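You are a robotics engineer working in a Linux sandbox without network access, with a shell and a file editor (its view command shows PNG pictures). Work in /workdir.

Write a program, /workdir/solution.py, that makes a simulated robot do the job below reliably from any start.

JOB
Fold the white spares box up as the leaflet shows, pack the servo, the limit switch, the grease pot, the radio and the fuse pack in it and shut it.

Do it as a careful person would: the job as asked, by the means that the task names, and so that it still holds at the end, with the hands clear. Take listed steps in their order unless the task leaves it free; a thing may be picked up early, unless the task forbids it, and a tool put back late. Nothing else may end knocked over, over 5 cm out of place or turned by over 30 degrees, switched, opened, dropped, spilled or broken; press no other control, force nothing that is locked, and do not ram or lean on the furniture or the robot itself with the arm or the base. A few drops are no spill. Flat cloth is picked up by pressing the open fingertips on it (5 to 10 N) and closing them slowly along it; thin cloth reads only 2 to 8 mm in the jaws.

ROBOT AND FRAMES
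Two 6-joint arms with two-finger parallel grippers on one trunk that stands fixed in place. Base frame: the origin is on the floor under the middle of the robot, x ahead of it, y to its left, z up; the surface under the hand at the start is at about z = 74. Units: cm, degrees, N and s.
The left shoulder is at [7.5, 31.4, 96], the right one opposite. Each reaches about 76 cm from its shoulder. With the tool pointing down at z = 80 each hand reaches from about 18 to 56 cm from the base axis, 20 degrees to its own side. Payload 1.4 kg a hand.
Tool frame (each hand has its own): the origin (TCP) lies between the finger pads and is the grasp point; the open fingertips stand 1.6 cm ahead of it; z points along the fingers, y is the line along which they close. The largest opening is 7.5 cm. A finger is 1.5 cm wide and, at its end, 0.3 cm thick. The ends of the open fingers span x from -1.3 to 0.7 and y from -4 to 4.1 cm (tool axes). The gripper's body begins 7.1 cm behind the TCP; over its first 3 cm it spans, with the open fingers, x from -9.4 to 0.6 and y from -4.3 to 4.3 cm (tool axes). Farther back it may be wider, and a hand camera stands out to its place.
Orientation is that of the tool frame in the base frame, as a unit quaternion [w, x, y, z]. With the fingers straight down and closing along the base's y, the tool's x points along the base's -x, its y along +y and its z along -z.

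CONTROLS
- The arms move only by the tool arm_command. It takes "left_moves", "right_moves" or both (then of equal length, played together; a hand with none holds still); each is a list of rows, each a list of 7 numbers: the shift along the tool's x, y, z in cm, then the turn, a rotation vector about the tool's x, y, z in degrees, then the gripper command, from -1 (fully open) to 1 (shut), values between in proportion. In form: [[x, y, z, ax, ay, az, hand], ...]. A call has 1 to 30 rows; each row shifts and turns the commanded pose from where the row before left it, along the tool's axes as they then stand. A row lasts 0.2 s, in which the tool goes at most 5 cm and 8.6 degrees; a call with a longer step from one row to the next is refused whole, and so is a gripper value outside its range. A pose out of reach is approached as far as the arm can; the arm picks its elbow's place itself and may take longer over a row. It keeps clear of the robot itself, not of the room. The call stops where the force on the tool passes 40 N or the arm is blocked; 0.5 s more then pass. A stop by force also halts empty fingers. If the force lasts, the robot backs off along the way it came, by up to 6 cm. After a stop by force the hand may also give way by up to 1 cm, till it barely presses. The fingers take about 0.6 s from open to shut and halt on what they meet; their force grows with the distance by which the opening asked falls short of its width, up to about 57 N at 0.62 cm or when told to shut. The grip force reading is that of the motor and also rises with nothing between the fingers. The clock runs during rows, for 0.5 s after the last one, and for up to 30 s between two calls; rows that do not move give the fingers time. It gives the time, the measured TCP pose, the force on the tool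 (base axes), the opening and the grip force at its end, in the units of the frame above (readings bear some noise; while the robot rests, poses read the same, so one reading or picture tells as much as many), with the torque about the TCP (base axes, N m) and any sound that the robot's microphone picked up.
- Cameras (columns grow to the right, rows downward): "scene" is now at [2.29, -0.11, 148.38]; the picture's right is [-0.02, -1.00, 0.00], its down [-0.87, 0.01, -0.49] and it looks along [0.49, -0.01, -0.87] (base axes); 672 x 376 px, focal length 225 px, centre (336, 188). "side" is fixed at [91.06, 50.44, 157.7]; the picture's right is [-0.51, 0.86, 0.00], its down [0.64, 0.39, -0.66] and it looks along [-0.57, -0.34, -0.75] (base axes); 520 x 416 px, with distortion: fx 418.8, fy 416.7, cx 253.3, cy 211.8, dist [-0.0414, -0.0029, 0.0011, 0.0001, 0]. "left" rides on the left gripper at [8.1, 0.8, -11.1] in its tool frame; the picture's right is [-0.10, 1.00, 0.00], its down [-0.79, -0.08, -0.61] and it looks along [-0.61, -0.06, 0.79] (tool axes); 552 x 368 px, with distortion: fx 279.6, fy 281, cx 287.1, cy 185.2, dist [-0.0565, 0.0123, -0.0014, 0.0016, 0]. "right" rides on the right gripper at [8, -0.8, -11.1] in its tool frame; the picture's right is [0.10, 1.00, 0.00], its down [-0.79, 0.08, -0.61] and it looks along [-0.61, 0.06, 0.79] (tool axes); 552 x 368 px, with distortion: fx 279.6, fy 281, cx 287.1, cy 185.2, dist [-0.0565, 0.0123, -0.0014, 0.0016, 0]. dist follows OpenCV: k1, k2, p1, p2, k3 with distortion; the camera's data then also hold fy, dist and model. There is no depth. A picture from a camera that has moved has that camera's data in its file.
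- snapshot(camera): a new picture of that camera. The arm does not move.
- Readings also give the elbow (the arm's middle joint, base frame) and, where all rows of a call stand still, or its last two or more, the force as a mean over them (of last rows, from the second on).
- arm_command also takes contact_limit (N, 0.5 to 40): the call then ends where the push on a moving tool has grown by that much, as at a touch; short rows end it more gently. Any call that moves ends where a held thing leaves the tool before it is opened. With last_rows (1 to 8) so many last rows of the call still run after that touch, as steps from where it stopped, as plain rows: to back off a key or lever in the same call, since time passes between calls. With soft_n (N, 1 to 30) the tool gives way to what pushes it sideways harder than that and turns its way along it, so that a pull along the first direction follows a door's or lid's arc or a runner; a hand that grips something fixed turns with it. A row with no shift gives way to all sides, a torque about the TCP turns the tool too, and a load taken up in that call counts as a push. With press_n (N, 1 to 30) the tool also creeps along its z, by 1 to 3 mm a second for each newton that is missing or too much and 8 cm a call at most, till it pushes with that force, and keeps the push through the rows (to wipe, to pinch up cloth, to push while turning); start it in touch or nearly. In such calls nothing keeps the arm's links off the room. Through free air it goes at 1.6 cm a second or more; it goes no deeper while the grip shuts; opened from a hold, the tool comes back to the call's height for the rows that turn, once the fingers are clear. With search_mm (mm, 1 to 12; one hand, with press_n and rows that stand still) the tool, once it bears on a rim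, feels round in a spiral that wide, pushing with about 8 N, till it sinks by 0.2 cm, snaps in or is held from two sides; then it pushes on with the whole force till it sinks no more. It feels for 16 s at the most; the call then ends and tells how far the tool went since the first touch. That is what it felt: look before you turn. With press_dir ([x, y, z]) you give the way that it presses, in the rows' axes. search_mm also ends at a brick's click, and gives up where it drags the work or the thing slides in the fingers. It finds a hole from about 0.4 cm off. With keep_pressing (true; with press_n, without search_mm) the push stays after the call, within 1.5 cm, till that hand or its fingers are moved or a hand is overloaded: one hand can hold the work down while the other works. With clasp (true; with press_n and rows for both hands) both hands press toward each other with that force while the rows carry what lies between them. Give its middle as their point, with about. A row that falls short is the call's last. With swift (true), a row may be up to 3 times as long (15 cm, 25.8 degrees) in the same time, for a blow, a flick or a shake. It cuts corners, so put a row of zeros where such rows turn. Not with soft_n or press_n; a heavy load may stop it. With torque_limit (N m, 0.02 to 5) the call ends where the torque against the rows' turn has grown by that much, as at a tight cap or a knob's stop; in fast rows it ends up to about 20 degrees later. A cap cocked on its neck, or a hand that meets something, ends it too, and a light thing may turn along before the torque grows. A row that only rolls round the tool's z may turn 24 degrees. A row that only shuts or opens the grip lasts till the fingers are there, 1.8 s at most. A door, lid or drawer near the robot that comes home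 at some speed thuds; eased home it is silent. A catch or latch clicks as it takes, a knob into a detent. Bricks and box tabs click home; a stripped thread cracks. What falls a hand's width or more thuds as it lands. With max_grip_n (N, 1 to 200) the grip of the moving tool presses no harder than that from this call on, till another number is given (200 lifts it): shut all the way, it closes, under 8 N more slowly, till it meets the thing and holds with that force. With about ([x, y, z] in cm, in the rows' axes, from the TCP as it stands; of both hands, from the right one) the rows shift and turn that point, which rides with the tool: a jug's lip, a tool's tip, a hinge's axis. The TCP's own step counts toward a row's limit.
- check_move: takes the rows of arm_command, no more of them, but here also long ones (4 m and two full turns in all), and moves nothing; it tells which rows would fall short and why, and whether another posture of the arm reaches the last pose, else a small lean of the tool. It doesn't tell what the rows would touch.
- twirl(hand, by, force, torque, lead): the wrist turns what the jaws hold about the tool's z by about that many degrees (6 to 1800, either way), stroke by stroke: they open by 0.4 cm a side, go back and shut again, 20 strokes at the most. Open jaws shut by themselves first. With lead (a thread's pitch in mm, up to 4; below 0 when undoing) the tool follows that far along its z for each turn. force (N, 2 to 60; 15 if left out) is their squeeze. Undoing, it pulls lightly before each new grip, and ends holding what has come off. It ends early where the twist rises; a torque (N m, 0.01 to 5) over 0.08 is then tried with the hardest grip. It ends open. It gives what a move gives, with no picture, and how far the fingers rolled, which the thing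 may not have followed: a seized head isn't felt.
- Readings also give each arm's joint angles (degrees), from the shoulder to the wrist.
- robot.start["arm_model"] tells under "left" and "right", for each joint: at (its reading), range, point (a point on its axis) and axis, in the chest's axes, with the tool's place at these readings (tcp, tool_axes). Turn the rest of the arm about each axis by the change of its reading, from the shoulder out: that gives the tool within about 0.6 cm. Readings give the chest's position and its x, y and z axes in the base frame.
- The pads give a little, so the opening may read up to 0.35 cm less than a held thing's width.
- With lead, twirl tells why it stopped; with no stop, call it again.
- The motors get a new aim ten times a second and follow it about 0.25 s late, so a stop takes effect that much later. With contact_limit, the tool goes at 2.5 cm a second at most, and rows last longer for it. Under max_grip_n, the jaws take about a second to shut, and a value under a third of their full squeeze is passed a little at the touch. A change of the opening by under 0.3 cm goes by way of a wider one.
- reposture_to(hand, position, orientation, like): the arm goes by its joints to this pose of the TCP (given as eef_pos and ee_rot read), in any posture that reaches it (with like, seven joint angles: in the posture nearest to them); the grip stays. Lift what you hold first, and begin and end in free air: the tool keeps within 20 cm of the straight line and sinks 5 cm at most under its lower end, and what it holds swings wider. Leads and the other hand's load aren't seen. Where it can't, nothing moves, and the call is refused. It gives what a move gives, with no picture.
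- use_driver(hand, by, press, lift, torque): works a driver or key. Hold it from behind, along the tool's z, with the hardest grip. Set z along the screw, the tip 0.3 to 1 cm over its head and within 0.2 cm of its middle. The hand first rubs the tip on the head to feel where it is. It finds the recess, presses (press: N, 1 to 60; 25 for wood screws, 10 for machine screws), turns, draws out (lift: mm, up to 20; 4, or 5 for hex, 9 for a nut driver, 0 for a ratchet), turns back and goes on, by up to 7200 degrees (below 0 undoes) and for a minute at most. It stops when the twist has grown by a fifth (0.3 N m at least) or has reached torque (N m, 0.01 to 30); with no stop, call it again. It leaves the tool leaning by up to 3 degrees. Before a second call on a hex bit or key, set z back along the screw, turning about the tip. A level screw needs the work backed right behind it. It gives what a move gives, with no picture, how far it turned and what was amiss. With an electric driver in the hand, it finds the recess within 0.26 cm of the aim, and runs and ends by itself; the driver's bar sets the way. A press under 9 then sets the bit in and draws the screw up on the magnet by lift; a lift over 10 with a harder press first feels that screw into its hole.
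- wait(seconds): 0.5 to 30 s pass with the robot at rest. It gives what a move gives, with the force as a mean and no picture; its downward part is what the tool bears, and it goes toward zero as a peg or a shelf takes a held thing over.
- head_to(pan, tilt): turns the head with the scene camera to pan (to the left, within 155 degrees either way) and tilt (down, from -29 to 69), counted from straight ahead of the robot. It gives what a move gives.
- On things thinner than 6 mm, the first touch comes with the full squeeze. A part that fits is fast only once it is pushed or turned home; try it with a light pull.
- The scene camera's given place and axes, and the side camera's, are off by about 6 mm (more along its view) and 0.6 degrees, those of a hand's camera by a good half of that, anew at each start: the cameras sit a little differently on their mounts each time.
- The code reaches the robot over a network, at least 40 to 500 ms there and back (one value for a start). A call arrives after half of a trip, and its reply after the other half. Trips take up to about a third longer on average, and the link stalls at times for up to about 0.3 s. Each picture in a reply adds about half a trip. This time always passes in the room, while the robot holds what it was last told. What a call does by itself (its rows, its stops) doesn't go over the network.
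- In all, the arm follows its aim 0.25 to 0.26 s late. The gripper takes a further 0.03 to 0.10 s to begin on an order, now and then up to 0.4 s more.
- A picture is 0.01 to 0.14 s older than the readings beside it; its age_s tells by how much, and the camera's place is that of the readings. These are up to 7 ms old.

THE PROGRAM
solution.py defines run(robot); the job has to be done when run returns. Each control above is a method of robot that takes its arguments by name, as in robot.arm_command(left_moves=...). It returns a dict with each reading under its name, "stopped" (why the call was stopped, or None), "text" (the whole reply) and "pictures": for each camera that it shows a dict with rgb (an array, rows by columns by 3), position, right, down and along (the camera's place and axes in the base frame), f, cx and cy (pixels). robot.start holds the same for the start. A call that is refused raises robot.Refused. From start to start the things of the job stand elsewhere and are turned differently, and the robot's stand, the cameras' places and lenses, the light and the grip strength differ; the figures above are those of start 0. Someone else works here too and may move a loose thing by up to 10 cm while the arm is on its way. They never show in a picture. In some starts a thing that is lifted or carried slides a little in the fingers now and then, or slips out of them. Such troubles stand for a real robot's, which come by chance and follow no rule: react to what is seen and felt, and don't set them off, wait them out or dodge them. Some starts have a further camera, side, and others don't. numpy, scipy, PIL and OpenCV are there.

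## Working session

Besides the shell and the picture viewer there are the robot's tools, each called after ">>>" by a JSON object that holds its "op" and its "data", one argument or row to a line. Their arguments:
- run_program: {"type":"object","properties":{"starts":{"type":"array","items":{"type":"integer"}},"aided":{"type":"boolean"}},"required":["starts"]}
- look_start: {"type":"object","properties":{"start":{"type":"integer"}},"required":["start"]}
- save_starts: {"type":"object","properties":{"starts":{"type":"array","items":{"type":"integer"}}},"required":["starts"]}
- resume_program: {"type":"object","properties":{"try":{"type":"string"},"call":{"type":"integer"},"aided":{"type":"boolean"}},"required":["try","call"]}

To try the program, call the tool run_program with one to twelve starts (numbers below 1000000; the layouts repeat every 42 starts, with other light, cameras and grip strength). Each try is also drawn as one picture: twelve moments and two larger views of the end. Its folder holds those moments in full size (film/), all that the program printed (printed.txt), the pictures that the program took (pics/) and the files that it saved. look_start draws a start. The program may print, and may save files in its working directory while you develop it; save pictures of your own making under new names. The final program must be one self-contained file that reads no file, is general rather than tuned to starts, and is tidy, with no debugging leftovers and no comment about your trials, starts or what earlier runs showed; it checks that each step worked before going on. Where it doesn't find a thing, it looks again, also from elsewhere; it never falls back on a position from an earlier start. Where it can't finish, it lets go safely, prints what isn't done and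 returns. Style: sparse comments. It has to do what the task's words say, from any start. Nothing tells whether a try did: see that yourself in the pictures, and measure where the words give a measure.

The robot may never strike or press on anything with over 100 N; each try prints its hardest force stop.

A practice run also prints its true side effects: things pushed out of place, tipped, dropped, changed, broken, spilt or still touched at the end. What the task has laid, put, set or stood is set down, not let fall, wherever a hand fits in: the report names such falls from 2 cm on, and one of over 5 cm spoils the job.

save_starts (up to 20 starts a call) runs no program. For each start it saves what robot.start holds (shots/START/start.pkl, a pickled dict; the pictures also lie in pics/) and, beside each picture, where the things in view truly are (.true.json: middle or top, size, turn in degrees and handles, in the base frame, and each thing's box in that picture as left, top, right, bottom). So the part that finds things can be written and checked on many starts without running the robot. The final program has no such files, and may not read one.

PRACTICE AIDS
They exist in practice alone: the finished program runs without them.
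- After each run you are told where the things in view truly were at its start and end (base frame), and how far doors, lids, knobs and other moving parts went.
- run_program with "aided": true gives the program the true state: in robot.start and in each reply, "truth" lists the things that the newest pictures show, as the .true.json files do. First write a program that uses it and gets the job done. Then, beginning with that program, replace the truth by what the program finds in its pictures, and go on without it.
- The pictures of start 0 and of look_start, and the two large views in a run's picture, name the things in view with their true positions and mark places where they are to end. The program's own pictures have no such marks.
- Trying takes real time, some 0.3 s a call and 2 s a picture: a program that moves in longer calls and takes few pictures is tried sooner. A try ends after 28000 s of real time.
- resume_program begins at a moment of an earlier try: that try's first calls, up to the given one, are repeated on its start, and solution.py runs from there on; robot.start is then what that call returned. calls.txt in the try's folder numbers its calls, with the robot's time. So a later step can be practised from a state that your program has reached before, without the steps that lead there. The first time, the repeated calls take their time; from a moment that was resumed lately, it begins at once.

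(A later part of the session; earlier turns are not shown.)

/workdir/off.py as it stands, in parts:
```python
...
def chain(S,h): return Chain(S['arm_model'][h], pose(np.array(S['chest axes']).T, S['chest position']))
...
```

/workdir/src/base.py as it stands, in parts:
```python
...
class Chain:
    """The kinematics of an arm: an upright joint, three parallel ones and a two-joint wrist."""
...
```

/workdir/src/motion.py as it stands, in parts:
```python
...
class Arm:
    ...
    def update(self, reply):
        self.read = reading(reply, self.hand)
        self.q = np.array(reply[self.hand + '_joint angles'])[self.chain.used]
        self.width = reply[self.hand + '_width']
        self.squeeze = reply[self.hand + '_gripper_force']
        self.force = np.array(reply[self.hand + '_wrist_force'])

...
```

```bash
cd /workdir && cat src/track.py src/scene.py src/motion.py
```

```text
class View:
    """A picture, prepared for laying the box's outline on it. doubt is that of its pose, in degrees and cm."""

    def __init__(self, picture, doubt):
        self.picture, self.doubt = picture, doubt
        rgb = picture.rgb.astype(np.float32)
        grey = 0.5 * rgb.min(2) + 0.5 * rgb.mean(2)
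        self.grey = cv2.GaussianBlur(grey, (0, 0), 0.7) / max(np.percentile(grey, 98), 60)
        dark = cv2.morphologyEx((self.grey < 0.36).astype(np.uint8), cv2.MORPH_OPEN, np.ones((9, 9)))
        self.covered = cv2.dilate(dark, np.ones((5, 5))).astype(np.float32)

    def features(self, C, angles, among=None):
        return Features(self, C, angles, among)


class Features:
    """The rim points that should show from the camera pose C (box frame), and how they lie in the picture."""

    def __init__(self, view, C, angles, among):
        self.view, picture = view, view.picture
        poses = panel_poses(angles)
        eye = C[:3, 3]
        height = np.einsum('ni,ni->n', eye - poses[:, :3, 3], poses[:, :3, 2]) - CARD / 2
        face = np.sign(height)
        place = RIM_PLACE + np.outer(face[RIM_PANEL], (0, 0, CARD / 2))
        T = poses[RIM_PANEL]
        X = np.einsum('nij,nj->ni', T[:, :3, :3], place) + T[:, :3, 3]
        fold = np.einsum('ni,ni->n', T[:, :3, 2], poses[RIM_BEYOND][:, :3, 2])
        edge = (RIM_BEYOND < 0) | (face[RIM_PANEL] != face[RIM_BEYOND]) & (fold < 0.8)
        line = ~edge & (fold > 0.97) & (RIM_BEYOND > RIM_PANEL) & (face[RIM_PANEL] > 0)
        far = np.linalg.norm(X - eye, axis=1)
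        keep = (edge | line) & (np.abs(height[RIM_PANEL]) > 0.1 * far) & (apply(inv(C), X)[:, 2] > 0.45 * far)
        if among is not None:
            keep &= np.isin(RIM_PANEL, [NAMES.index(n) for n in among])
        uv = picture.project(X, C)
        h, w = view.grey.shape
        k = np.flatnonzero(keep & (uv > 3).all(1) & (uv < (w - 4, h - 4)).all(1))
        k = k[~hidden(X[k], RIM_PANEL[k], eye, poses)]
        self.panel, self.place, self.X, self.uv, self.line = RIM_PANEL[k], place[k], X[k], uv[k], line[k]
        self.scale = picture.K[0, 0] / far[k]
        out = np.einsum('nij,nj->ni', T[k, :3, :3], RIM_OUT[k])
        t = picture.project(self.X + 0.05 * np.cross(out, T[k, :3, 2]), C) - self.uv
        n = np.c_[-t[:, 1], t[:, 0]] / (np.linalg.norm(t, axis=1)[:, None] + 1e-9)
        self.normal = n * np.sign(((picture.project(self.X + 0.05 * out, C) - self.uv) * n).sum(1))[:, None]

    def response(self, offsets):
        """How much each point looks like its edge or crease, at offsets along the normal; nan where covered."""
        if len(self.uv) == 0:
            return np.zeros((0, len(offsets)))

        def sample(image, Q, outside):
            return cv2.remap(image, Q.astype(np.float32), None, cv2.INTER_LINEAR, borderValue=outside)

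        Q = self.uv[:, None] + offsets[None, :, None] * self.normal[:, None]
        step = self.normal[:, None] * np.where(self.line, np.clip(0.35 * self.scale, 1.5, 6), 1.3)[:, None, None]
        inner, middle, outer = (sample(self.view.grey, Q + s * step, np.nan) for s in (-1, 0, 1))
        e = np.where(self.line[:, None], 3 * (np.minimum(inner, outer) - middle), inner - outer)
        return np.where(sample(self.view.covered, Q, 1.0) > 0, np.nan, np.where(inner > 0.42, e, 0))

    def evidence(self, slack=2.0):
        e = self.response(np.linspace(-slack, slack, 5))
        return float((np.clip(e[~np.isnan(e).any(1)].max(1) / 0.12, 0, 1) - 0.35).sum()) if len(e) else 0.0

    def match(self, reach):
        """Keeps the points that have an edge within reach pixels, and notes where it is."""
        offsets = np.arange(-reach, reach + 0.1, 0.5)
        e = self.response(offsets)
        seen = ~np.isnan(e[:, len(offsets) // 2])
        self.expected = np.bincount(self.panel[seen & ~self.line], minlength=len(NAMES))
        e = np.nan_to_num(e)
        j = (np.minimum(e, 0.4) * (1 - 0.5 * np.abs(offsets) / reach)).argmax(1)
        for _ in range(3):
            j = np.clip(j, 1, len(offsets) - 2)
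            around = np.take_along_axis(e, j[:, None] + np.arange(-1, 2), 1)
            middle, j = j, j + around.argmax(1) - 1
        bend = np.minimum(around[:, 0] + around[:, 2] - 2 * around[:, 1], -1e-6)
        offset = offsets[middle] + 0.5 * np.clip((around[:, 0] - around[:, 2]) / (2 * bend), -1, 1)
        ok = seen & (around[:, 1] > 0.05) & (j == middle)
        self.goal = (self.uv + offset[:, None] * self.normal)[ok]
        self.weight = (np.clip(around[:, 1] / 0.2, 0.3, 1) * np.where(self.line, 0.5, 1))[ok]
        self.panel, self.place, self.normal, self.line = self.panel[ok], self.place[ok], self.normal[ok], self.line[ok]
        return self

    def misses(self, C, poses):
        T = poses[self.panel]
        X = np.einsum('nij,nj->ni', T[:, :3, :3], self.place) + T[:, :3, 3]
        return ((self.view.picture.project(X, C) - self.goal) * self.normal).sum(1)


class Fit:
    """The box laid on some views: its pose B, its hinge angles, and how well they agree.

    doubts gives, for the hinges that may change, by how many degrees; slide the same in cm for the box.
    """

    def __init__(self, views, B, angles, doubts=None, slide=2.0, reaches=(8, 5, 3, 3), among=None):
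        free = list(doubts or {})
        sigma = np.r_[0.3, 0.3, 3 * slide, slide, slide, 0.05, [doubts[n] for n in free],
                      np.repeat([d for v in views for d in v.doubt], 3)]

        def state(x):
            cameras = [v.picture.T @ nudge(e) for v, e in zip(views, x[6 + len(free):].reshape(-1, 6))]
            return B @ nudge(x), {**angles, **{n: angles[n] + d for n, d in zip(free, x[6:])}}, cameras

        def misses(x):
            B1, angles1, cameras = state(x)
            poses = panel_poses(angles1)
            return np.concatenate([f.misses(inv(B1) @ C, poses) for f, C in zip(found, cameras)] + [2 * x / sigma])

        x = np.zeros(len(sigma))
        for reach in reaches:
            B1, angles1, cameras = state(x)
            found = [v.features(inv(B1) @ C, angles1, among).match(reach) for v, C in zip(views, cameras)]
            weight = np.concatenate([f.weight for f in found])
            n = len(weight)
            r = r0 = misses(x)
            J = np.array([(misses(x + 0.01 * d) - r0) / 0.01 for d in np.eye(len(x))]).T
            for width in np.geomspace(reach, max(0.25 * reach, 0.8), 5):
                w = np.r_[weight / (1 + (r[:n] / width) ** 2) ** 2, np.ones(len(x))]
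                H = J.T @ (J * w[:, None])
                step = -np.linalg.solve(H, J.T @ (w * r0))
                r = r0 + J @ step
            x = x + step
        self.B, self.angles, self.cameras = state(x)
        self.covariance = 4 * np.linalg.inv(H)
        self.spread = dict(zip(free, np.sqrt(np.diag(self.covariance))[6:]))
        good = (np.abs(r[:n]) < 1.3) & ~np.concatenate([f.line for f in found])
        self.good = np.bincount(np.concatenate([f.panel for f in found])[good], minlength=len(NAMES))
        self.expected = sum(f.expected for f in found)
        self.merit = self.good.sum() - 0.35 * self.expected.sum()

    def share(self, names=NAMES, least=30):
        k = [NAMES.index(n) for n in names]
        return self.good[k].sum() / max(self.expected[k].sum(), least)


def best_offsets(views, B, angles, moves, steps, among=None, count=3):
    """Tries every sum of three small moves of the box, each times its steps; returns the best poses."""
    grid = np.stack(np.meshgrid(*steps, indexing='ij'), -1)
    total = np.zeros(grid.shape[:3])
    for view in views:
        f = view.features(inv(B) @ view.picture.T, angles, among)
        if len(f.uv) < 8:
            continue
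        J = np.array([((view.picture.project(apply(m(0.1) @ B, f.X)) - f.uv) * f.normal).sum(1) / 0.1 for m in moves])
        reach = int(min(np.abs(J).T.dot([np.abs(s).max() for s in steps]).max(), 120)) + 2
        e = np.nan_to_num(f.response(np.arange(-reach, reach + 1.0)))
        e = ndimage.maximum_filter1d(np.clip(e / 0.2, 0, 1), 5, axis=1) * np.where(f.line, 0.3, 1)[:, None]
        for i, layer in enumerate(grid):
            at = np.clip(np.rint(layer @ J).astype(int) + reach, 0, 2 * reach)
            total[i] += e[np.arange(len(e)), at].sum(-1)
    peaks = sorted(map(tuple, np.argwhere(total == ndimage.maximum_filter(total, 5))), key=lambda p: -total[p])
    return [moves[0](grid[p][0]) @ moves[1](grid[p][1]) @ moves[2](grid[p][2]) @ B for p in peaks[:count]]


def slid_poses(views, B, angles, cm, degrees, among):
    moves = [lambda d: shift(d, 0, 0), lambda d: shift(0, d, 0), lambda d: turn_about(B[:3, 3], (0, 0, d))]
    steps = np.linspace(-cm, cm, 21)
    return best_offsets(views, B, angles, moves, [steps, steps, np.linspace(-degrees, degrees, 15)], among)


def best_angle(views, B, angles, name, low, high):
    """The angle of one hinge that the views bear out best."""
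    tried = np.arange(low, high + 1, 2.0)
    merit = [sum(v.features(inv(B) @ v.picture.T, {**angles, name: a}, family(name)).evidence() for v in views)
             for a in tried]
    return tried[np.argmax(ndimage.gaussian_filter1d(merit, 0.7))]


XS, YS = np.arange(5, 90, 0.5), np.arange(-70, 80, 0.5)


def blank_mask(B, xs, ys, angles=None):
    """The box's footprint on a grid."""
    mask = np.zeros((len(xs), len(ys)), np.uint8)
    for name, T in zip(NAMES, panel_poses(angles or {})):
        P = apply(B @ T, [(*p, 0) for p in PANELS[name][3]])
        corners = np.c_[(P[:, 1] - ys[0]) / (ys[1] - ys[0]), (P[:, 0] - xs[0]) / (xs[1] - xs[0])]
        cv2.fillPoly(mask, [np.rint(8 * corners).astype(np.int32)], 1, shift=3)
    return mask


def blank_guesses(picture, count=4):
    """The likeliest poses of the flat blank in a picture of the whole table."""
    image, seen = picture.from_above(XS, YS, TABLE + CARD)
    pale = image.min(2)
    white = np.percentile(pale[30:110, 80:220], 92)
    signs = np.where(seen & (pale > 0.33 * white), np.clip((pale / white - 0.8) * 8, -1, 1), 0).astype(np.float32)
    span = np.arange(-40, 40.1, 0.5)
    signs = np.pad(signs, len(span) // 2)
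    found = []
    for yaw in range(-180, 180, 4):
        inside = blank_mask(planar(0, 0, yaw), span, span)
        border = cv2.dilate(inside, np.ones((11, 11))) - inside
        core = cv2.erode(inside, np.ones((11, 11)))
        kernel = (inside - 0.7 * core - border).astype(np.float32)
        merit = cv2.matchTemplate(signs, kernel, cv2.TM_CCORR)
        i, j = np.unravel_index(merit.argmax(), merit.shape)
        found.append((merit[i, j], XS[i], YS[j], yaw))
    guesses = []
    for _, x, y, yaw in sorted(found, reverse=True):
        B = planar(x, y, yaw, TABLE)
        if all(apart(B, other)[0] > 4 or apart(B, other)[1] > 10 for other in guesses):
            guesses.append(B)
    return guesses[:count]


def table_edge(picture, B):
    """How far ahead of the robot the table begins."""
    image, seen = picture.from_above(XS, YS, TABLE)
    blank = blank_mask(B, XS, YS)
    ring = cv2.dilate(blank, np.ones((17, 17))) > cv2.dilate(blank, np.ones((7, 7)))
    colour = np.median(image[ring & seen & (XS > B[0, 3] - 5)[:, None]], axis=0)
    level = image.sum(2) / colour.sum()
    tint = np.abs(image / (image.sum(2, keepdims=True) + 1) - colour / colour.sum()).max(2)
    table = (tint < 0.025) & (level > 0.65) & (level < 1.25)
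    usable = seen & (cv2.dilate(blank, np.ones((5, 5))) == 0) & (np.abs(YS - B[1, 3]) < 35)
    share = (table & usable).sum(1) / np.maximum(usable.sum(1), 1)
    rise = [share[i:i + 6].mean() - share[i - 6:i].mean() if 6 <= i and XS[i] < B[0, 3] else -1 for i in range(len(XS))]
    return float(XS[np.argmax(rise)])


TIP = vec(0.2, 0, 1.52)
OPEN = 7.5


def hand_points(width):
    """Points on the outside of a hand with this opening, in the tool frame."""
    w = width / 2
    half = [(0.6, w + 0.3, 1.6), (-0.3, w + 0.3, 1.6), (0.6, w + 1, -1.4), (-3.2, w + 0.6, -1.4),
            (-8.5, w + 2.5, -4), (0.6, w + 2.5, -4), (-9.4, 5.5, -7.1), (0.6, 5.5, -7.1), (-9.4, 5.5, -10),
            (0.6, 5.5, -10), (-4.4, 5.5, -8.5), (4, 1.5, -12), (6, 2.6, -9), (10.3, 2.6, -10), (9, 2.6, -14),
            (-8, 3, -14), (-0.8, 3, -14), (-8, 4, -20), (-0.8, 4, -20), (-8, 4, -27), (-0.8, 4, -27)]
    return np.array(half + [(x, -y, z) for x, y, z in half])


def hand_pose(frame, tip, side, roll=0.0, pitch=0.0, twist=0.0, at=TIP):
    """A tool pose in some frame: the jaws close along its x and the camera is toward side times its y.

    roll leans the hand's body toward -x and pitch leans it toward the camera; twist turns it all about the upright.
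    """
    R = rot((0, 0, twist)) @ rot((0, -roll, 0)) @ rot((-side * pitch, 0, 0)) @ rot((0, 0, 90 * side)) @ rot((180, 0, 0))
    return frame @ pose(R, np.asarray(tip, float) - R @ at)


def reading(reply, hand):
    w, x, y, z = reply[hand + '_ee_rot']
    return pose(Rotation.from_quat([x, y, z, w]).as_matrix(), reply[hand + '_eef_pos'])


class Arm:
    """One arm. goal and now are true poses; aim and read are what the robot takes them for."""

    def __init__(self, hand, start):
        self.hand = hand
        self.side = 1 if hand == 'left' else -1
        self.chain = Chain(start['arm_model'][hand], pose(np.array(start['chest axes']).T, start['chest position']))
        self.offsets = np.zeros(6)
        self.mount_error = np.eye(4)
        self.trim = np.zeros(3)
        self.update(start)
        self.aim, self.goal = self.read, self.now
        self.opening = OPEN

    def update(self, reply):
        self.read = reading(reply, self.hand)
        self.q = np.array(reply[self.hand + '_joint angles'])[self.chain.used]
        self.width = reply[self.hand + '_width']
        self.squeeze = reply[self.hand + '_gripper_force']
        self.force = np.array(reply[self.hand + '_wrist_force'])

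    def correction(self, q, offsets):
        return self.chain.forward(q + offsets) @ inv(self.chain.forward(q))

    @property
    def now(self):
        return self.correction(self.q, self.offsets) @ self.read

    def command(self, goal):
        return shift(*self.trim) @ self.correction(self.chain.inverse(goal)[0], -self.offsets) @ goal

    def room(self, poses, width=OPEN):
        """For each pose, the degrees left to the nearest limit; below 0 where the robot's own body is in the way."""
        q, room = self.chain.inverse(poses)
        room = np.minimum(room, self.chain.hi[3] - q[..., 3] + self.offsets[3])
        P = np.einsum('...ij,kj->...ki', poses[..., :3, :3], hand_points(width)) + poses[..., None, :3, 3]
        trunk = np.maximum(P[..., 0] - 16.5, P[..., 2] - 93).min(-1)
        shoulder = (np.linalg.norm(P[..., :2] - self.chain.points[0, :2], axis=-1) - 11).min(-1)
        return np.minimum(room, 4 * np.minimum(trunk, shoulder))


class Rig:
    """Both arms and the cameras."""

    def __init__(self, robot):
        self.robot = robot
        self.arms = [Arm(h, robot.start) for h in HANDS]
        self.scene_error = np.eye(4)

    def other(self, arm):
        return self.arms[self.arms[0] is arm]

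    def take(self, reply):
        for arm in self.arms:
            arm.update(reply)
        return reply

    def play(self, tracks, **options):
        """Runs lists of (true pose, opening), one entry a row. Returns why it ended early, or None."""
        n = max(len(t) for t in tracks.values())
        tracks = {arm: t + [t[-1]] * (n - len(t)) for arm, t in tracks.items()}
        for first in range(0, n, 30):
            moves = {}
            for arm, track in tracks.items():
                rows = []
                for arm.goal, arm.opening in track[first:first + 30]:
                    step = inv(arm.aim) @ arm.command(arm.goal)
                    move, turn = step[:3, 3], unrot(step[:3, :3])
                    move = move * min(1, 4.95 / (np.linalg.norm(move) + 1e-9))
                    turn = turn * min(1, 8.55 / (np.linalg.norm(turn) + 1e-9))
                    arm.aim = arm.aim @ pose(rot(turn), move)
                    rows.append([float(x) for x in (*move, *turn, np.clip(1 - 2 * arm.opening / OPEN, -1, 1))])
                moves[arm.hand + '_moves'] = rows
            reply = self.take(self.robot.arm_command(**moves, **options))
            trouble = reply['stopped']
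            for arm in self.arms:
                short = [line for line in reply['text'].split('\n') if line.startswith(arm.hand + ' hand')]
                if short or reply['stopped'] and arm in tracks:
                    arm.aim, arm.goal, arm.trim = arm.read, arm.now, np.zeros(3)
                    trouble = trouble or short[0]
            if trouble:
                return trouble
        return None

    def track(self, arm, goals, speed, width=None, rest=0):
        """Rows through the goals at speed cm a second, the opening going evenly to each (pose, opening)."""
        rows, A, w = [], arm.goal, arm.opening if width is None else width
        for goal in goals:
            B, w1 = goal if isinstance(goal, tuple) else (goal, w)
            cm, degrees = apart(A, B)
            n = max(1, int(np.ceil(max(5 * cm / speed, degrees / min(7.5, speed)) - 0.05)))
            rows += [(blend(A, B, i / n), w + (w1 - w) * i / n) for i in range(1, n + 1)]
            A, w = B, w1
        return rows + [(A, w)] * rest

    def go(self, arm, *goals, speed=10.0, width=None, rest=0, **options):
        return self.play({arm: self.track(arm, goals, speed, width, rest)}, **options)

    def jaws(self, arm, width, rest=3, **options):
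        return self.go(arm, width=width, rest=rest, **options)

    def settle(self, arm, within=0.12):
        """Trims the aim till the hand stands where it was sent."""
        for _ in range(3):
            miss = apply(arm.goal, TIP) - apply(arm.now, TIP)
            if np.abs(miss).max() < within:
                break
            arm.trim = np.clip(arm.trim + 0.9 * miss, -1.2, 1.2)
            self.go(arm, rest=1)

    def press(self, arm, force, deepest=3.0):
        """Lowers the aim till the hand bears down with this force."""
        sunk = 0.0
        while arm.force[2] < force - 1.5 and sunk < deepest:
            step = float(np.clip((force - arm.force[2]) / 24, 0.1, 0.45))
            sunk += step
            if self.go(arm, shift(0, 0, -step) @ arm.goal, speed=2.5):
                return False
        return sunk < deepest

    def route(self, arm, goal, height, width):
        """Rows up to where all of the hand is above height, over by the joints, and down to the goal."""
        def raised(T, extra=0.0):
            lift = max(0, TABLE + height + extra - apply(T, hand_points(OPEN))[:, 2].min())
            T = shift(0, 0, lift) @ T
            inward = unit(np.r_[arm.chain.points[0, :2] - T[:2, 3], 0])
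            for back in np.arange(0, 12, 0.5):
                if arm.chain.inverse(shift(*back * inward) @ T)[1] > 2.5:
                    break
            return shift(*back * inward) @ T

        for extra in (0, 2, 4, 7):
            A, B = raised(arm.goal, extra), raised(goal, extra)
            qa, qb = arm.chain.inverse(np.array([A, B]))[0]
            n = int(np.ceil(max(apart(A, B)[0] / 1.5, np.abs(qb - qa).max() / 3, 1)))
            way = [arm.chain.forward(qa + (qb - qa) * i / n) for i in range(1, n + 1)]
            if min(apply(T, hand_points(OPEN))[:, 2].min() for T in way) > TABLE + height - 1:
                break
        kept = [A]
        for T, after in zip(way, way[1:]):
            cm, degrees = apart(kept[-1], after)
            if cm > 4.2 or degrees > 7.5:
                kept.append(T)
        rows = self.track(arm, [A], 14)
        rows += [(T, arm.opening if width is None else width) for T in kept[1:] + [B]]
        cm, degrees = apart(B, goal)
        n = int(np.ceil(cm / 2.2)) + 1
        return rows + [(blend(B, goal, 1 - (1 - i / n) ** 1.6), rows[-1][1]) for i in range(1, n + 1)]

    def travel(self, goals, height, width=None):
        """Takes each arm to its goal over everything that is lower than height."""
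        for arm in goals:
            arm.trim = np.zeros(3)
        trouble = self.play({arm: self.route(arm, goal, height, width) for arm, goal in goals.items()})
        if trouble and any(apart(arm.now, goal)[0] > 1.5 for arm, goal in goals.items()):
            raise Trouble('a hand did not get where it was sent: ' + trouble)

    def picture(self, arm=None):
        """A picture from an arm's camera or else from the head's, with its pose corrected."""
        name = arm.hand if arm else 'scene'
        picture = Picture(self.robot.snapshot(camera=name)['pictures'][name])
        if arm:
            picture.T = arm.correction(arm.q, arm.offsets) @ picture.given @ arm.mount_error
        else:
            picture.T = picture.given @ self.scene_error
        return picture
```

```bash
cd /workdir && cat src/calib.py src/bench.py src/folds.py exp/h.py exp/e10.py b2 show
```

```text
def survey_poses(arm, B, count):
    """Hand poses over the flat blank whose joint angles differ as much as they can."""
    rng = np.random.default_rng(0)
    poses = []
    for _ in range(1500):
        tip = apply(B, rng.uniform((-9, -14, 4), (9, 26, 9)))
        poses.append(hand_pose(np.eye(4), tip, arm.side, rng.uniform(-22, 22), rng.uniform(-12, 22), rng.uniform(-75, 75)))
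    poses = np.array(poses)
    gaze = apply(inv(B), poses[:, :3, 3] + poses[:, :3, :3] @ vec(-2, 0, 5))
    fine = (arm.room(poses) > 7) & (np.abs(gaze[:, 0]) < 8) & (np.abs(gaze[:, 1] - 7) < 19)
    poses = poses[fine & (arm.side * poses[:, 1, 3] > -12)]
    if len(poses) < count:
        raise Trouble('the blank is out of reach')
    q = arm.chain.inverse(poses)[0] * vec(1.5, 1, 1, 1, 1.5, 0.5)
    chosen = [int(q[:, 5].argmin())]
    while len(chosen) < count:
        chosen.append(int(np.linalg.norm(q[:, None] - q[chosen], axis=2).min(1).argmax()))
    return [poses[i] for i in sorted(chosen, key=lambda i: q[i, 5])]


def sight_blank(picture, B):
    """Where a camera stands in the flat blank's frame, and the covariance of that; None if the blank doesn't show."""
    view = View(picture, (5, 2))
    eye = picture.T[:3, 3]
    moves = [lambda d, axis=axis: turn_about(eye, axis * d) for axis in picture.T[:3, :3].T]
    steps = np.arange(-9, 9.1, 0.5)
    fits = [Fit([view], guess, {}, slide=0.01, reaches=(14, 9, 6, 4, 3))
            for guess in best_offsets([view], B, {}, moves, [steps, steps, steps[2:-2:2]])]
    fit = max(fits, key=lambda f: f.merit)
    return (inv(fit.B) @ fit.cameras[0], fit.covariance[6:, 6:]) if fit.share(least=60) > 0.55 else None


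def tip_corners(width):
    return np.array([(0.5, s * (width / 2 + 0.13), TIP[2]) for s in (-1, 1)])


def sight_tips(pictures, mount, width):
    """The pixels of the open fingertips, from pictures with a changing background; None if they don't stand out."""
    grey = np.percentile([p.rgb.mean(2) for p in pictures], 80, axis=0).astype(np.float32)
    found = []
    for corner in tip_corners(width):
        uv = pictures[0].project(corner, mount)
        ahead = unit(uv - pictures[0].project(corner - vec(-0.25, 0, 1), mount))
        origin = np.rint(uv).astype(int) - 24
        patch = grey[origin[1]:origin[1] + 48, origin[0]:origin[0] + 48]
        patch = cv2.resize(patch, None, fx=4, fy=4, interpolation=cv2.INTER_CUBIC)
        dark, light = np.percentile(patch, (2, 70))
        if light < 1.8 * dark:
            return None
        labels = ndimage.label(patch < (dark + light) / 2)[0]
        P = np.argwhere(labels == 1 + np.bincount(labels.ravel())[1:].argmax())[:, ::-1]
        along = P @ ahead
        end = P[along > along.max() - 8].mean(0)
        found.append(origin + (end + ahead * (along.max() - end @ ahead) + 0.5) / 4 - 0.5)
    return np.array(found)


def calibrate(arms, sightings, tips, B):
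    """Finds each arm's joint offsets and camera mount from its sightings of the blank; returns the blank's pose."""
    sigma = np.r_[3, 3, 3, np.tile([1.0, 1.0, 1.0, 2.0, 2.0, 2.5, 0.4, 0.4, 0.4, 0.35, 0.35, 0.35], 2)]
    floor = np.diag([0.2, 0.2, 0.2, 0.08, 0.08, 0.08]) ** 2
    scales = [np.linalg.inv(np.linalg.cholesky(s[-1] + floor)) for s in sightings]

    def misses(x):
        found = []
        for (arm, q, given, C, _), scale in zip(sightings, scales):
            own = x[3:].reshape(2, 12)[arms.index(arm)]
            D = inv(B @ planar(*x[:3]) @ C) @ arm.correction(q, own[:6]) @ given @ nudge(own[6:])
            found.append(scale @ np.r_[unrot(D[:3, :3]), D[:3, 3]])
        for arm, picture, mount, width, pixels in tips:
            own = x[3:].reshape(2, 12)[arms.index(arm)]
            found.append((picture.project(tip_corners(width), mount @ nudge(own[6:])) - pixels).ravel() / 0.7)
        return np.r_[np.concatenate(found), x / sigma]

    x = least_squares(misses, np.zeros(len(sigma)), loss='soft_l1', f_scale=2, max_nfev=12).x
    for arm, own in zip(arms, x[3:].reshape(2, 12)):
        arm.offsets, arm.mount_error = own[:6], nudge(own[6:])
        arm.goal = arm.correction(arm.q, arm.offsets) @ arm.goal
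    return B @ planar(*x[:3])


def recentre_aim(arm, pairs):
    """Takes out the steady difference between where the arm was aimed and where it came to rest."""
    E = pose(rot(np.mean([unrot(read[:3, :3] @ aim[:3, :3].T) for aim, read in pairs], 0)))
    E[:3, 3] = np.mean([read[:3, 3] - apply(E, aim[:3, 3]) for aim, read in pairs], 0)
    arm.aim = E @ arm.aim


class Bench(Rig):
    """The robot together with what it knows of the box."""

    def __init__(self, robot):
        super().__init__(robot)
        self.B = None
        self.angles = {name: 0.0 for name in NAMES[1:]}
        self.edge = 0.0

    def rest_pose(self, arm):
        return hand_pose(np.eye(4), (25, 48 * arm.side, TABLE + 23), arm.side, twist=115 * arm.side)

    def park(self, *arms):
        self.travel({arm: self.rest_pose(arm) for arm in arms or self.arms}, 16, OPEN)

    def find_blank(self):
        for pan, tilt in ((0, 57), (15, 50), (-15, 64)):
            self.take(self.robot.head_to(pan=pan, tilt=tilt))
            view = View(self.picture(), (0.6, 0.6))
            fit = max((Fit([view], B, {}, slide=3, reaches=(5, 3, 2)) for B in blank_guesses(view.picture)),
                      key=lambda f: f.merit)
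            if fit.share() > 0.6:
                return fit.B
        raise Trouble('the flat box was not found')

    def survey(self):
        """Finds the blank and calibrates both arms and the head's camera on it."""
        self.park()
        B = self.find_blank()
        sightings, tips = [], []
        for arm in self.arms:
            pictures, rests = [], []
            for goal in survey_poses(arm, B, 7):
                self.travel({arm: goal}, 5)
                pictures.append(self.picture(arm))
                rests.append((arm.aim, arm.read))
                seen = sight_blank(pictures[-1], B)
                if seen:
                    sightings.append((arm, arm.q, pictures[-1].given, *seen))
            if sum(s[0] is arm for s in sightings) < 4:
                raise Trouble('the hand cameras did not make out the blank')
            mount = inv(arm.read) @ pictures[-1].given
            pixels = sight_tips(pictures, mount, arm.width)
            if pixels is not None:
                tips.append((arm, pictures[0], mount, arm.width, pixels))
            recentre_aim(arm, rests)
            self.park(arm)
        self.B = calibrate(self.arms, sightings, tips, B)
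        view = View(self.picture(), (0.7, 0.7))
        fit = Fit([view], self.B, {}, slide=0.01, reaches=(7, 5, 3, 2))
        self.scene_error = inv(view.picture.given) @ fit.cameras[0]
        self.edge = table_edge(self.picture(), self.B)

    def look(self, *arms, changed=None, slide=1.5):
        """Updates the box's pose and angles. changed gives the range in which each moved hinge may now stand."""
        changed = changed or {}
        views = [View(self.picture(arm), (0.25, 0.12)) for arm in arms] + [View(self.picture(), (0.12, 0.2))]
        moved = {n for name in changed for n in family(name)}
        among = [n for n in NAMES if n not in moved]
        angles = dict(self.angles)
        guesses = [self.B] + slid_poses(views, self.B, angles, slide, 4 * slide, among)
        fit = max((Fit(views, B, angles, slide=slide, reaches=(6, 3), among=among) for B in guesses),
                  key=lambda f: f.merit)
        for name, (low, high) in changed.items():
            angles[name] = best_angle(views, fit.B, angles, name, low, high)
        doubts = {n: 8 if n in changed else 2 for n in angles if n in changed or angles[n] > 2}
        fit = Fit(views, fit.B, angles, doubts, slide=0.5, reaches=(5, 3, 3))
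        self.B, self.angles = planar(*fit.B[:2, 3], yaw_of(fit.B), TABLE), fit.angles
        return fit


def push_point(length, angle, depth):
    """Where the shut fingertips stand in a hinge frame (x, z) to have a panel at this angle, depth below its edge."""
    below = vec(length * cos(angle) + 0.45 + 0.23 * depth, max(length * sin(angle) + CARD / 2 - depth, 0.45))
    r = length - depth
    onto = vec(r * cos(angle) + 0.45 * sin(angle), r * sin(angle) - 0.2 * cos(angle) + CARD / 2)
    return below + (onto - below) * np.clip((angle - 70) / 30, 0, 1)


class Folder(Bench):
    def hold(self, arm, T, force=17):
        """Bears down on the card with both open fingertips; T is the touching pose in the box frame."""
        self.travel({arm: shift(0, 0, 1.2) @ self.B @ T}, self.height(), OPEN)
        self.go(arm, self.B @ T, speed=4)
        if not self.press(arm, force):
            raise Trouble('the box could not be held down')

    def let_go(self, arm):
        self.go(arm, shift(0, 0, 2.5) @ arm.goal, speed=5)

    def height(self):
        """A height over the table that clears the box and the parts."""
        poses = panel_poses(self.angles)
        return max(4.0, 2 + max(apply(T, [(*p, 0) for p in PANELS[n][3]])[:, 2].max() for n, T in zip(NAMES, poses)))

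    def pinch(self, arm, H, side, pitch, reach, roll, squeeze=(15, 15), force=28):
        """Lifts a flap's edge, reach from the crease, between one tip on the card and one beside the edge."""
        inner, outer = -1.4, reach + 0.4
        width = min(OPEN, outer - inner)
        start = self.B @ hand_pose(H, (outer - width / 2, 0, CARD / 2), side, -2.8, pitch)
        self.travel({arm: shift(0, 0, 1.5) @ start}, self.height(), width)
        self.go(arm, shift(0, 0, 0.45) @ start, speed=3)
        self.settle(arm)
        self.press(arm, 11)
        self.jaws(arm, width - 1.8, rest=5, max_grip_n=squeeze[0] + 2)
        self.press(arm, force - 2)
        log = [self.note(arm)]
        axis = (self.B @ H)[:3, 1]
        rolled = 0
        while rolled < roll - 0.5:
            step = min(4, roll - rolled)
            pivot = apply(arm.goal, TIP - vec(0, side * arm.width / 2, 0))
            sink = np.clip((force - arm.force[2]) / 25, -0.25, 0.25) + 0.07
            goal = shift(0, 0, -sink) @ turn_about(pivot, -axis * step) @ arm.goal
            stopped = self.go(arm, goal, speed=1.4, max_grip_n=squeeze[rolled >= 12])
            rolled += step
            log.append(self.note(arm))
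            if stopped or arm.squeeze < 1.5:
                break
        self.go(arm, shift(0, 0, 0.9) @ arm.goal, speed=5, width=min(OPEN, arm.width + 0.8), max_grip_n=200)
        self.go(arm, shift(0, 0, 2) @ turn_about(apply(arm.goal, TIP), axis * rolled) @ arm.goal, width=OPEN)
        print('   pinch', ' '.join(log))


import pickle, json, time, os
np.set_printoptions(precision=2, suppress=True, linewidth=200)
SHORT={'lid flap':'flap','back wall':'back','front wall':'front','inner wall':'inner','wall top':'top','left side':'side-','right side':'side+','left back ear':'back ear-','right back ear':'back ear+','left front ear':'front ear-','right front ear':'front ear+','left lid wing':'wing-','right lid wing':'wing+','lid':'lid'}
_log=open('log.txt','w')
def print(*a):
    _log.write(' '.join(str(x) for x in a).replace('np.float64','')+'\n'); _log.flush()
class Spy:
    def __init__(s,robot): s._r=robot; s.start=robot.start; s.Refused=robot.Refused; s.calls=0; s.T={}; s.last=robot.start; s.eat(robot.start)
    def eat(s,r):
        s.last=r; s.fresh=set()
        for t in r.get('truth') or []:
            n=t['name']
            if n=='white spares box': s.T['box']=(t['centre'],t['yaw'],t['tilt']); s.fresh.add('box')
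            elif n.startswith('white spares box ') and 'now' in t: s.T[SHORT[n[17:]]]=t['now']; s.fresh.add(SHORT[n[17:]])
            else: s.T[n]=t
    def __getattr__(s,n):
        f=getattr(s._r,n)
        def call(**k):
            r=f(**k); s.calls+=1; s.eat(r)
            if n=='arm_command':
                short=[l for l in r['text'].split('\n') if l.startswith(('left hand','right hand'))]
                if r['stopped'] or short: print('   !!',s.calls,str(r['stopped'])[:110],short and short[0][:200])
            return r
        return call
def _note(self,arm):
    return ','.join(f"{self.robot.T.get(n,-99):.0f}" for n in self.watch)+f"/{arm.squeeze:.0f}/{arm.width:.2f}/{arm.force[2]:.0f}"
Bench.note=_note; Bench.watch=()
def tv(j,*names): return ','.join(f"{j.robot.T.get(n,-99):.0f}"+('' if n in j.robot.fresh else '?') for n in names or j.watch)
def report(j,tag='',fit=None):
    T=j.robot.T; s=f"[{j.robot.calls} {j.robot.last.get('time',0):.0f}s] {tag} B=({j.B[0,3]:.1f},{j.B[1,3]:.1f},{yaw_of(j.B):.1f})"
    if 'box' in T: s+=f" true({T['box'][0][0]},{T['box'][0][1]},{T['box'][1]:.0f}"+(f" z{T['box'][0][2]} tilt{T['box'][2]})" if T['box'][2] else ')')
    s+=' '+' '.join(f"{n}={a:.0f}/{tv(j,n)}" for n,a in j.angles.items() if abs(a)>2 or abs(T.get(n,0))>2)
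    print(s+(f' share {fit.share():.2f}' if fit else ''))
def save(j,tag):
    d={k:v for k,v in j.__dict__.items() if k not in('robot','arms')}
    pickle.dump((d,[a.__dict__ for a in j.arms],j.robot.T),open(f'ck_{tag}.pkl','wb')); print('checkpoint',tag,'call',j.robot.calls)
def restore(cls,robot,path,calls=0):
    d,arms,T=pickle.load(open('/workdir/'+path,'rb')); j=cls.__new__(cls); j.__dict__.update(d); j.robot=Spy(robot); j.robot.calls=calls; j.arms=[]
    for a in arms: x=Arm.__new__(Arm); x.__dict__.update(a); j.arms.append(x)
    j.robot.T={**T,**j.robot.T}; return j
def snap(j,*cams):
    for c in cams: j.robot.snapshot(camera=c)
def run(robot):
    j=Folder(Spy(robot)); L,R=j.arms
    j.survey(); report(j,f'edge {j.edge}'); print([a.offsets for a in j.arms]); save(j,'survey')
    n='side-'; j.watch=(n,); H=hinge_frame(n)@shift(0,2,0)
    for k,(roll,sq) in enumerate(((20,(15,15)),(28,(14,8)))):
        j.pinch(R,H,1,10,WALL*cos(j.angles[n]),roll,sq)
        report(j,'pinch',j.look(R,changed={n:(0,50)}))
    save(j,'pinched')
    j.travel({R:j.B@hand_pose(H,(6.5,3,7),1,0,15)},5,0)
    j.hold(L,hand_pose(np.eye(4),(1,6,CARD),1,0,30))
    report(j,'held',j.look(R,L))
    H=hinge_frame(n)@shift(0,4,0)
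    def P(t,d=1.0,back=0):
        x,z=push_point(WALL,t,d); return j.B@hand_pose(H,(x+back,0,z),1,np.interp(t,(20,70),(-12,0)),15)
    t0=j.angles[n]
    j.travel({R:P(t0,1.5,0.7)},4,0); s=[]
    for t in (t0,35,50,70,90): j.go(R,P(t,np.interp(t,(30,60),(1.5,1))),speed=4); s.append(f'{t:.0f}:'+tv(j))
    print(s); last=90
    for m,w in((90,0),(110,0),(110,10),(130,0),(145,0),(160,0)):
        j.go(R,*[P(t) for t in np.linspace(last,m,6)],speed=6);s=[tv(j)]
        if w: j.robot.wait(seconds=w);s.append(tv(j))
        last=m-65
        j.go(R,*[P(t) for t in np.linspace(m,last,6)],speed=7);s.append(tv(j))
        j.robot.wait(seconds=4);s.append(tv(j))
        report(j,f'{m} {w} {s}',j.look(R,L,changed={n:(30,130)}))
    for k in range(2): j.robot.wait(seconds=30);print(tv(j))
    snap(j,'side')
#!/bin/bash
cd /workdir; ./b src/{base,model,track,scene,motion,calib,bench,folds}.py $(ls src/items.py src/job.py 2>/dev/null) exp/h.py "$@"
#!/usr/bin/env python3
import sys,glob,os
sys.path.insert(0,'/workdir')
from mont import *
d=sorted(glob.glob('/workdir/runs/*'),key=lambda x:int(os.path.basename(x).split('_')[0]))[-1]
a=sys.argv[1:]
if a and a[0].startswith('runs'): d='/workdir/'+a.pop(0)
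print(d)
if os.path.exists(d+'/log.txt') and '-q' not in a: print(open(d+'/log.txt').read())
p=open(d+'/printed.txt').read()
if p.strip() and '-q' not in a: print(p[-1500:])
f=[x for x in sorted(glob.glob(d+'/pics/*.png')) if '/000_' not in x]
a=[x for x in a if x!='-q']
if a: f=eval('f'+a[0])
if f: mont([Image.open(x).rotate(0 if 'side' in x or 'scene' in x else 180) for x in f],3 if len(f)<=9 else 4,'/workdir/v/a.png',labels=[x[-14:] for x in f],scale=0.9 if len(f)<=9 else 0.7)
```

```bash
cd /workdir && python3 - <<'E'
s=open('exp/h.py').read()
s=s.replace("pickle.dump((d,[a.__dict__ for a in j.arms],j.robot.T)","pickle.dump((d,[{**a.__dict__,'chain':a.chain.__dict__} for a in j.arms],j.robot.T)")
s=s.replace("x.__dict__.update(a); j.arms.append(x)","x.__dict__.update(a); x.chain=Chain.__new__(Chain); x.chain.__dict__.update(a['chain']); j.arms.append(x)")
s=s.replace("s.last=r; s.fresh=set()","s.last=r; s.fresh=set(); s.time=r.get('time',getattr(s,'__dict__').get('time',0))")
s=s.replace("{j.robot.last.get('time',0):.0f}s","{j.robot.time:.0f}s")
open('exp/h.py','w').write(s)
E
./b2 exp/e10.py; ls start0/pics; ls v | head -50
```

```text
000_left.json
000_left.png
000_right.json
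000_right.png
000_scene.json
000_scene.png
000_side.json
000_side.png
a.png
b.png
cal13.pkl
cal8.pkl
mos.npy
```

>>> {"op": "run_program", "data": {
  "starts": [13],
  "aided": true
}}

```text
start 13: the program ran to its end; ended at 272 s after 132 calls; force stops 0; side effects: spares is still touched; picture: runs/019_start13/film.png
truly, at the start (base frame, cm): white spares box middle [41.7, 1.5, 74.1], turned 18.0 degrees; servo middle [62.0, -21.9, 75.0], turned 0.0 degrees; white spares box inside top [41.7, 1.7, 74.3], turned 18.0 degrees; limit switch middle [46.9, -24.4, 74.9], turned -113.0 degrees; grease pot middle [27.3, -25.6, 75.2], turned -82.0 degrees; radio middle [28.4, 48.6, 75.0], turned -118.0 degrees; fuse pack middle [50.3, 37.4, 75.1], turned 163.0 degrees; white spares box left front ear middle [34.8, -13.0, 74.1], turned to -0.0 degrees (shut 90.0, open 0.0); white spares box wall top middle [46.1, -12.2, 74.1], turned to -0.0 degrees (shut 90.0, open 0.0); white spares box inner wall middle [47.0, -14.8, 74.1], turned to 0.0 degrees (shut 90.0, open 0.0); white spares box front wall middle [45.3, -9.5, 74.1], turned to -0.0 degrees (shut 90.0, open 0.0); white spares box left side middle [31.2, -1.8, 74.1], turned to 0.0 degrees (shut 90.0, open 0.0); line sensor middle [34.0, -36.5, 75.8], turned -90.0 degrees; long spacer middle [45.0, -36.4, 76.3], turned -90.0 degrees; white spares box lid flap middle [31.6, 33.3, 74.1], turned to 0.0 degrees (shut 90.0, open 0.0); white spares box right front ear middle [55.9, -6.3, 74.1], turned to -0.0 degrees (shut 90.0, open 0.0)
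truly, at the end (base frame, cm): white spares box middle [42.1, 0.9, 74.1], turned 17.0 degrees; servo middle [62.0, -21.9, 75.0], turned 0.0 degrees; white spares box inside top [42.1, 1.0, 74.3], turned 17.0 degrees; limit switch middle [46.9, -24.4, 74.9], turned -113.0 degrees; grease pot middle [27.3, -25.6, 75.2], turned -82.0 degrees; radio middle [28.4, 48.6, 75.0], turned -118.0 degrees; fuse pack middle [50.3, 37.4, 75.1], turned 163.0 degrees; white spares box back wall middle [38.8, 12.0, 74.2], turned to 0.2 degrees (shut 90.0, open 0.0); white spares box left side middle [31.5, -2.3, 74.6], turned to 10.7 degrees (shut 90.0, open 0.0); white spares box left front ear middle [34.9, -13.5, 74.6], turned to -0.0 degrees (shut 90.0, open 0.0); white spares box right back ear middle [49.5, 15.1, 74.2], turned to 0.2 degrees (shut 90.0, open 0.0); white spares box right side middle [52.8, 4.1, 74.2], turned to 0.1 degrees (shut 90.0, open 0.0); white spares box front wall middle [45.5, -10.3, 74.2], turned to 0.1 degrees (shut 90.0, open 0.0); white spares box left back ear middle [28.2, 8.8, 74.6], turned to 0.0 degrees (shut 90.0, open 0.0); white spares box wall top middle [46.3, -12.9, 74.2], turned to -0.0 degrees (shut 90.0, open 0.0); white spares box lid middle [35.6, 22.7, 74.2], turned to -0.2 degrees (shut 90.0, open 0.0)
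truly, parts that move: white spares box left front ear turns from 90 (shut) to 0 (open) degrees: -0 at the start, -0 to -0 on the way, -0 at the end; white spares box wall top turns from 90 (shut) to 0 (open) degrees: -0 at the start, -0 to -0 on the way, -0 at the end; white spares box inner wall turns from 90 (shut) to 0 (open) degrees: 0 at the start, 0 to 0 on the way, -0 at the end; white spares box front wall turns from 90 (shut) to 0 (open) degrees: -0 at the start, -0 to 0.1 on the way, 0.1 at the end; white spares box left side turns from 90 (shut) to 0 (open) degrees: 0 at the start, 0 to 32.3 on the way, 10.7 at the end; white spares box lid flap turns from 90 (shut) to 0 (open) degrees: 0 at the start, 0 to 0 on the way, 0 at the end; white spares box right front ear turns from 90 (shut) to 0 (open) degrees: -0 at the start, -0 to -0 on the way, 0 at the end; white spares box lid turns from 90 (shut) to 0 (open) degrees: 0 at the start, -0.2 to 0 on the way, -0.2 at the end
```

```bash
cd /workdir && ./show
```

```text
/workdir/runs/019_start13
[37 73s] edge 21.5 B=(40.8,1.7,18.4) true(41.7,1.5,18) 
[array([-0.92,  0.54,  0.94,  1.44, -1.01,  0.99]), array([-0.35,  0.5 ,  0.54,  1.05, -1.32, -1.99])]
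checkpoint survey call 37
   pinch 0/8/5.04/25 4/7/5.02/24 8/7/5.01/28 13/6/5.03/26 16/5/4.99/26 3/0/4.82/25
[57 101s] pinch B=(40.9,1.8,18.3) true(41.8,1.5,17) side-=4/3 share 0.84
   pinch 3/10/5.13/27 7/9/5.09/26 12/8/5.11/28 16/8/5.07/25 21/6/5.04/24 25/6/5.06/25 29/4/5.04/25 32/5/5.03/28
[78 124s] pinch B=(40.9,1.7,17.7) true(41.7,1.4,17) side-=10/10 share 0.81
checkpoint pinched call 78
[86 134s] held B=(40.8,1.5,17.6) true(41.8,1.4,17) side-=9/10 share 0.86
['9:10', '35:11', '50:11', '70:11', '90:11']
[98 150s] 90 0 ['11', '11', '11'] B=(40.8,1.4,17.4) true(41.9,1.2,17) side-=37/11 share 0.76
[104 160s] 110 0 ['11', '11', '11'] B=(40.9,1.3,17.4) true(41.9,1.2,17) side-=13/11 share 0.81
[111 180s] 110 10 ['11', '11', '11', '11'] B=(41.0,1.3,17.4) true(42.0,1.1,17) side-=12/11 share 0.81
[117 190s] 130 0 ['11', '11', '11'] B=(41.0,1.2,17.3) true(42.0,1.0,17) side-=39/11 share 0.69
[123 200s] 145 0 ['11', '11', '11'] B=(41.1,1.2,17.4) true(42.1,1.0,17) side-=10/11 share 0.82
[129 209s] 160 0 ['11', '11', '11'] B=(41.2,1.2,17.5) true(42.1,1.0,17) side-=10/11 share 0.84
11
11
```

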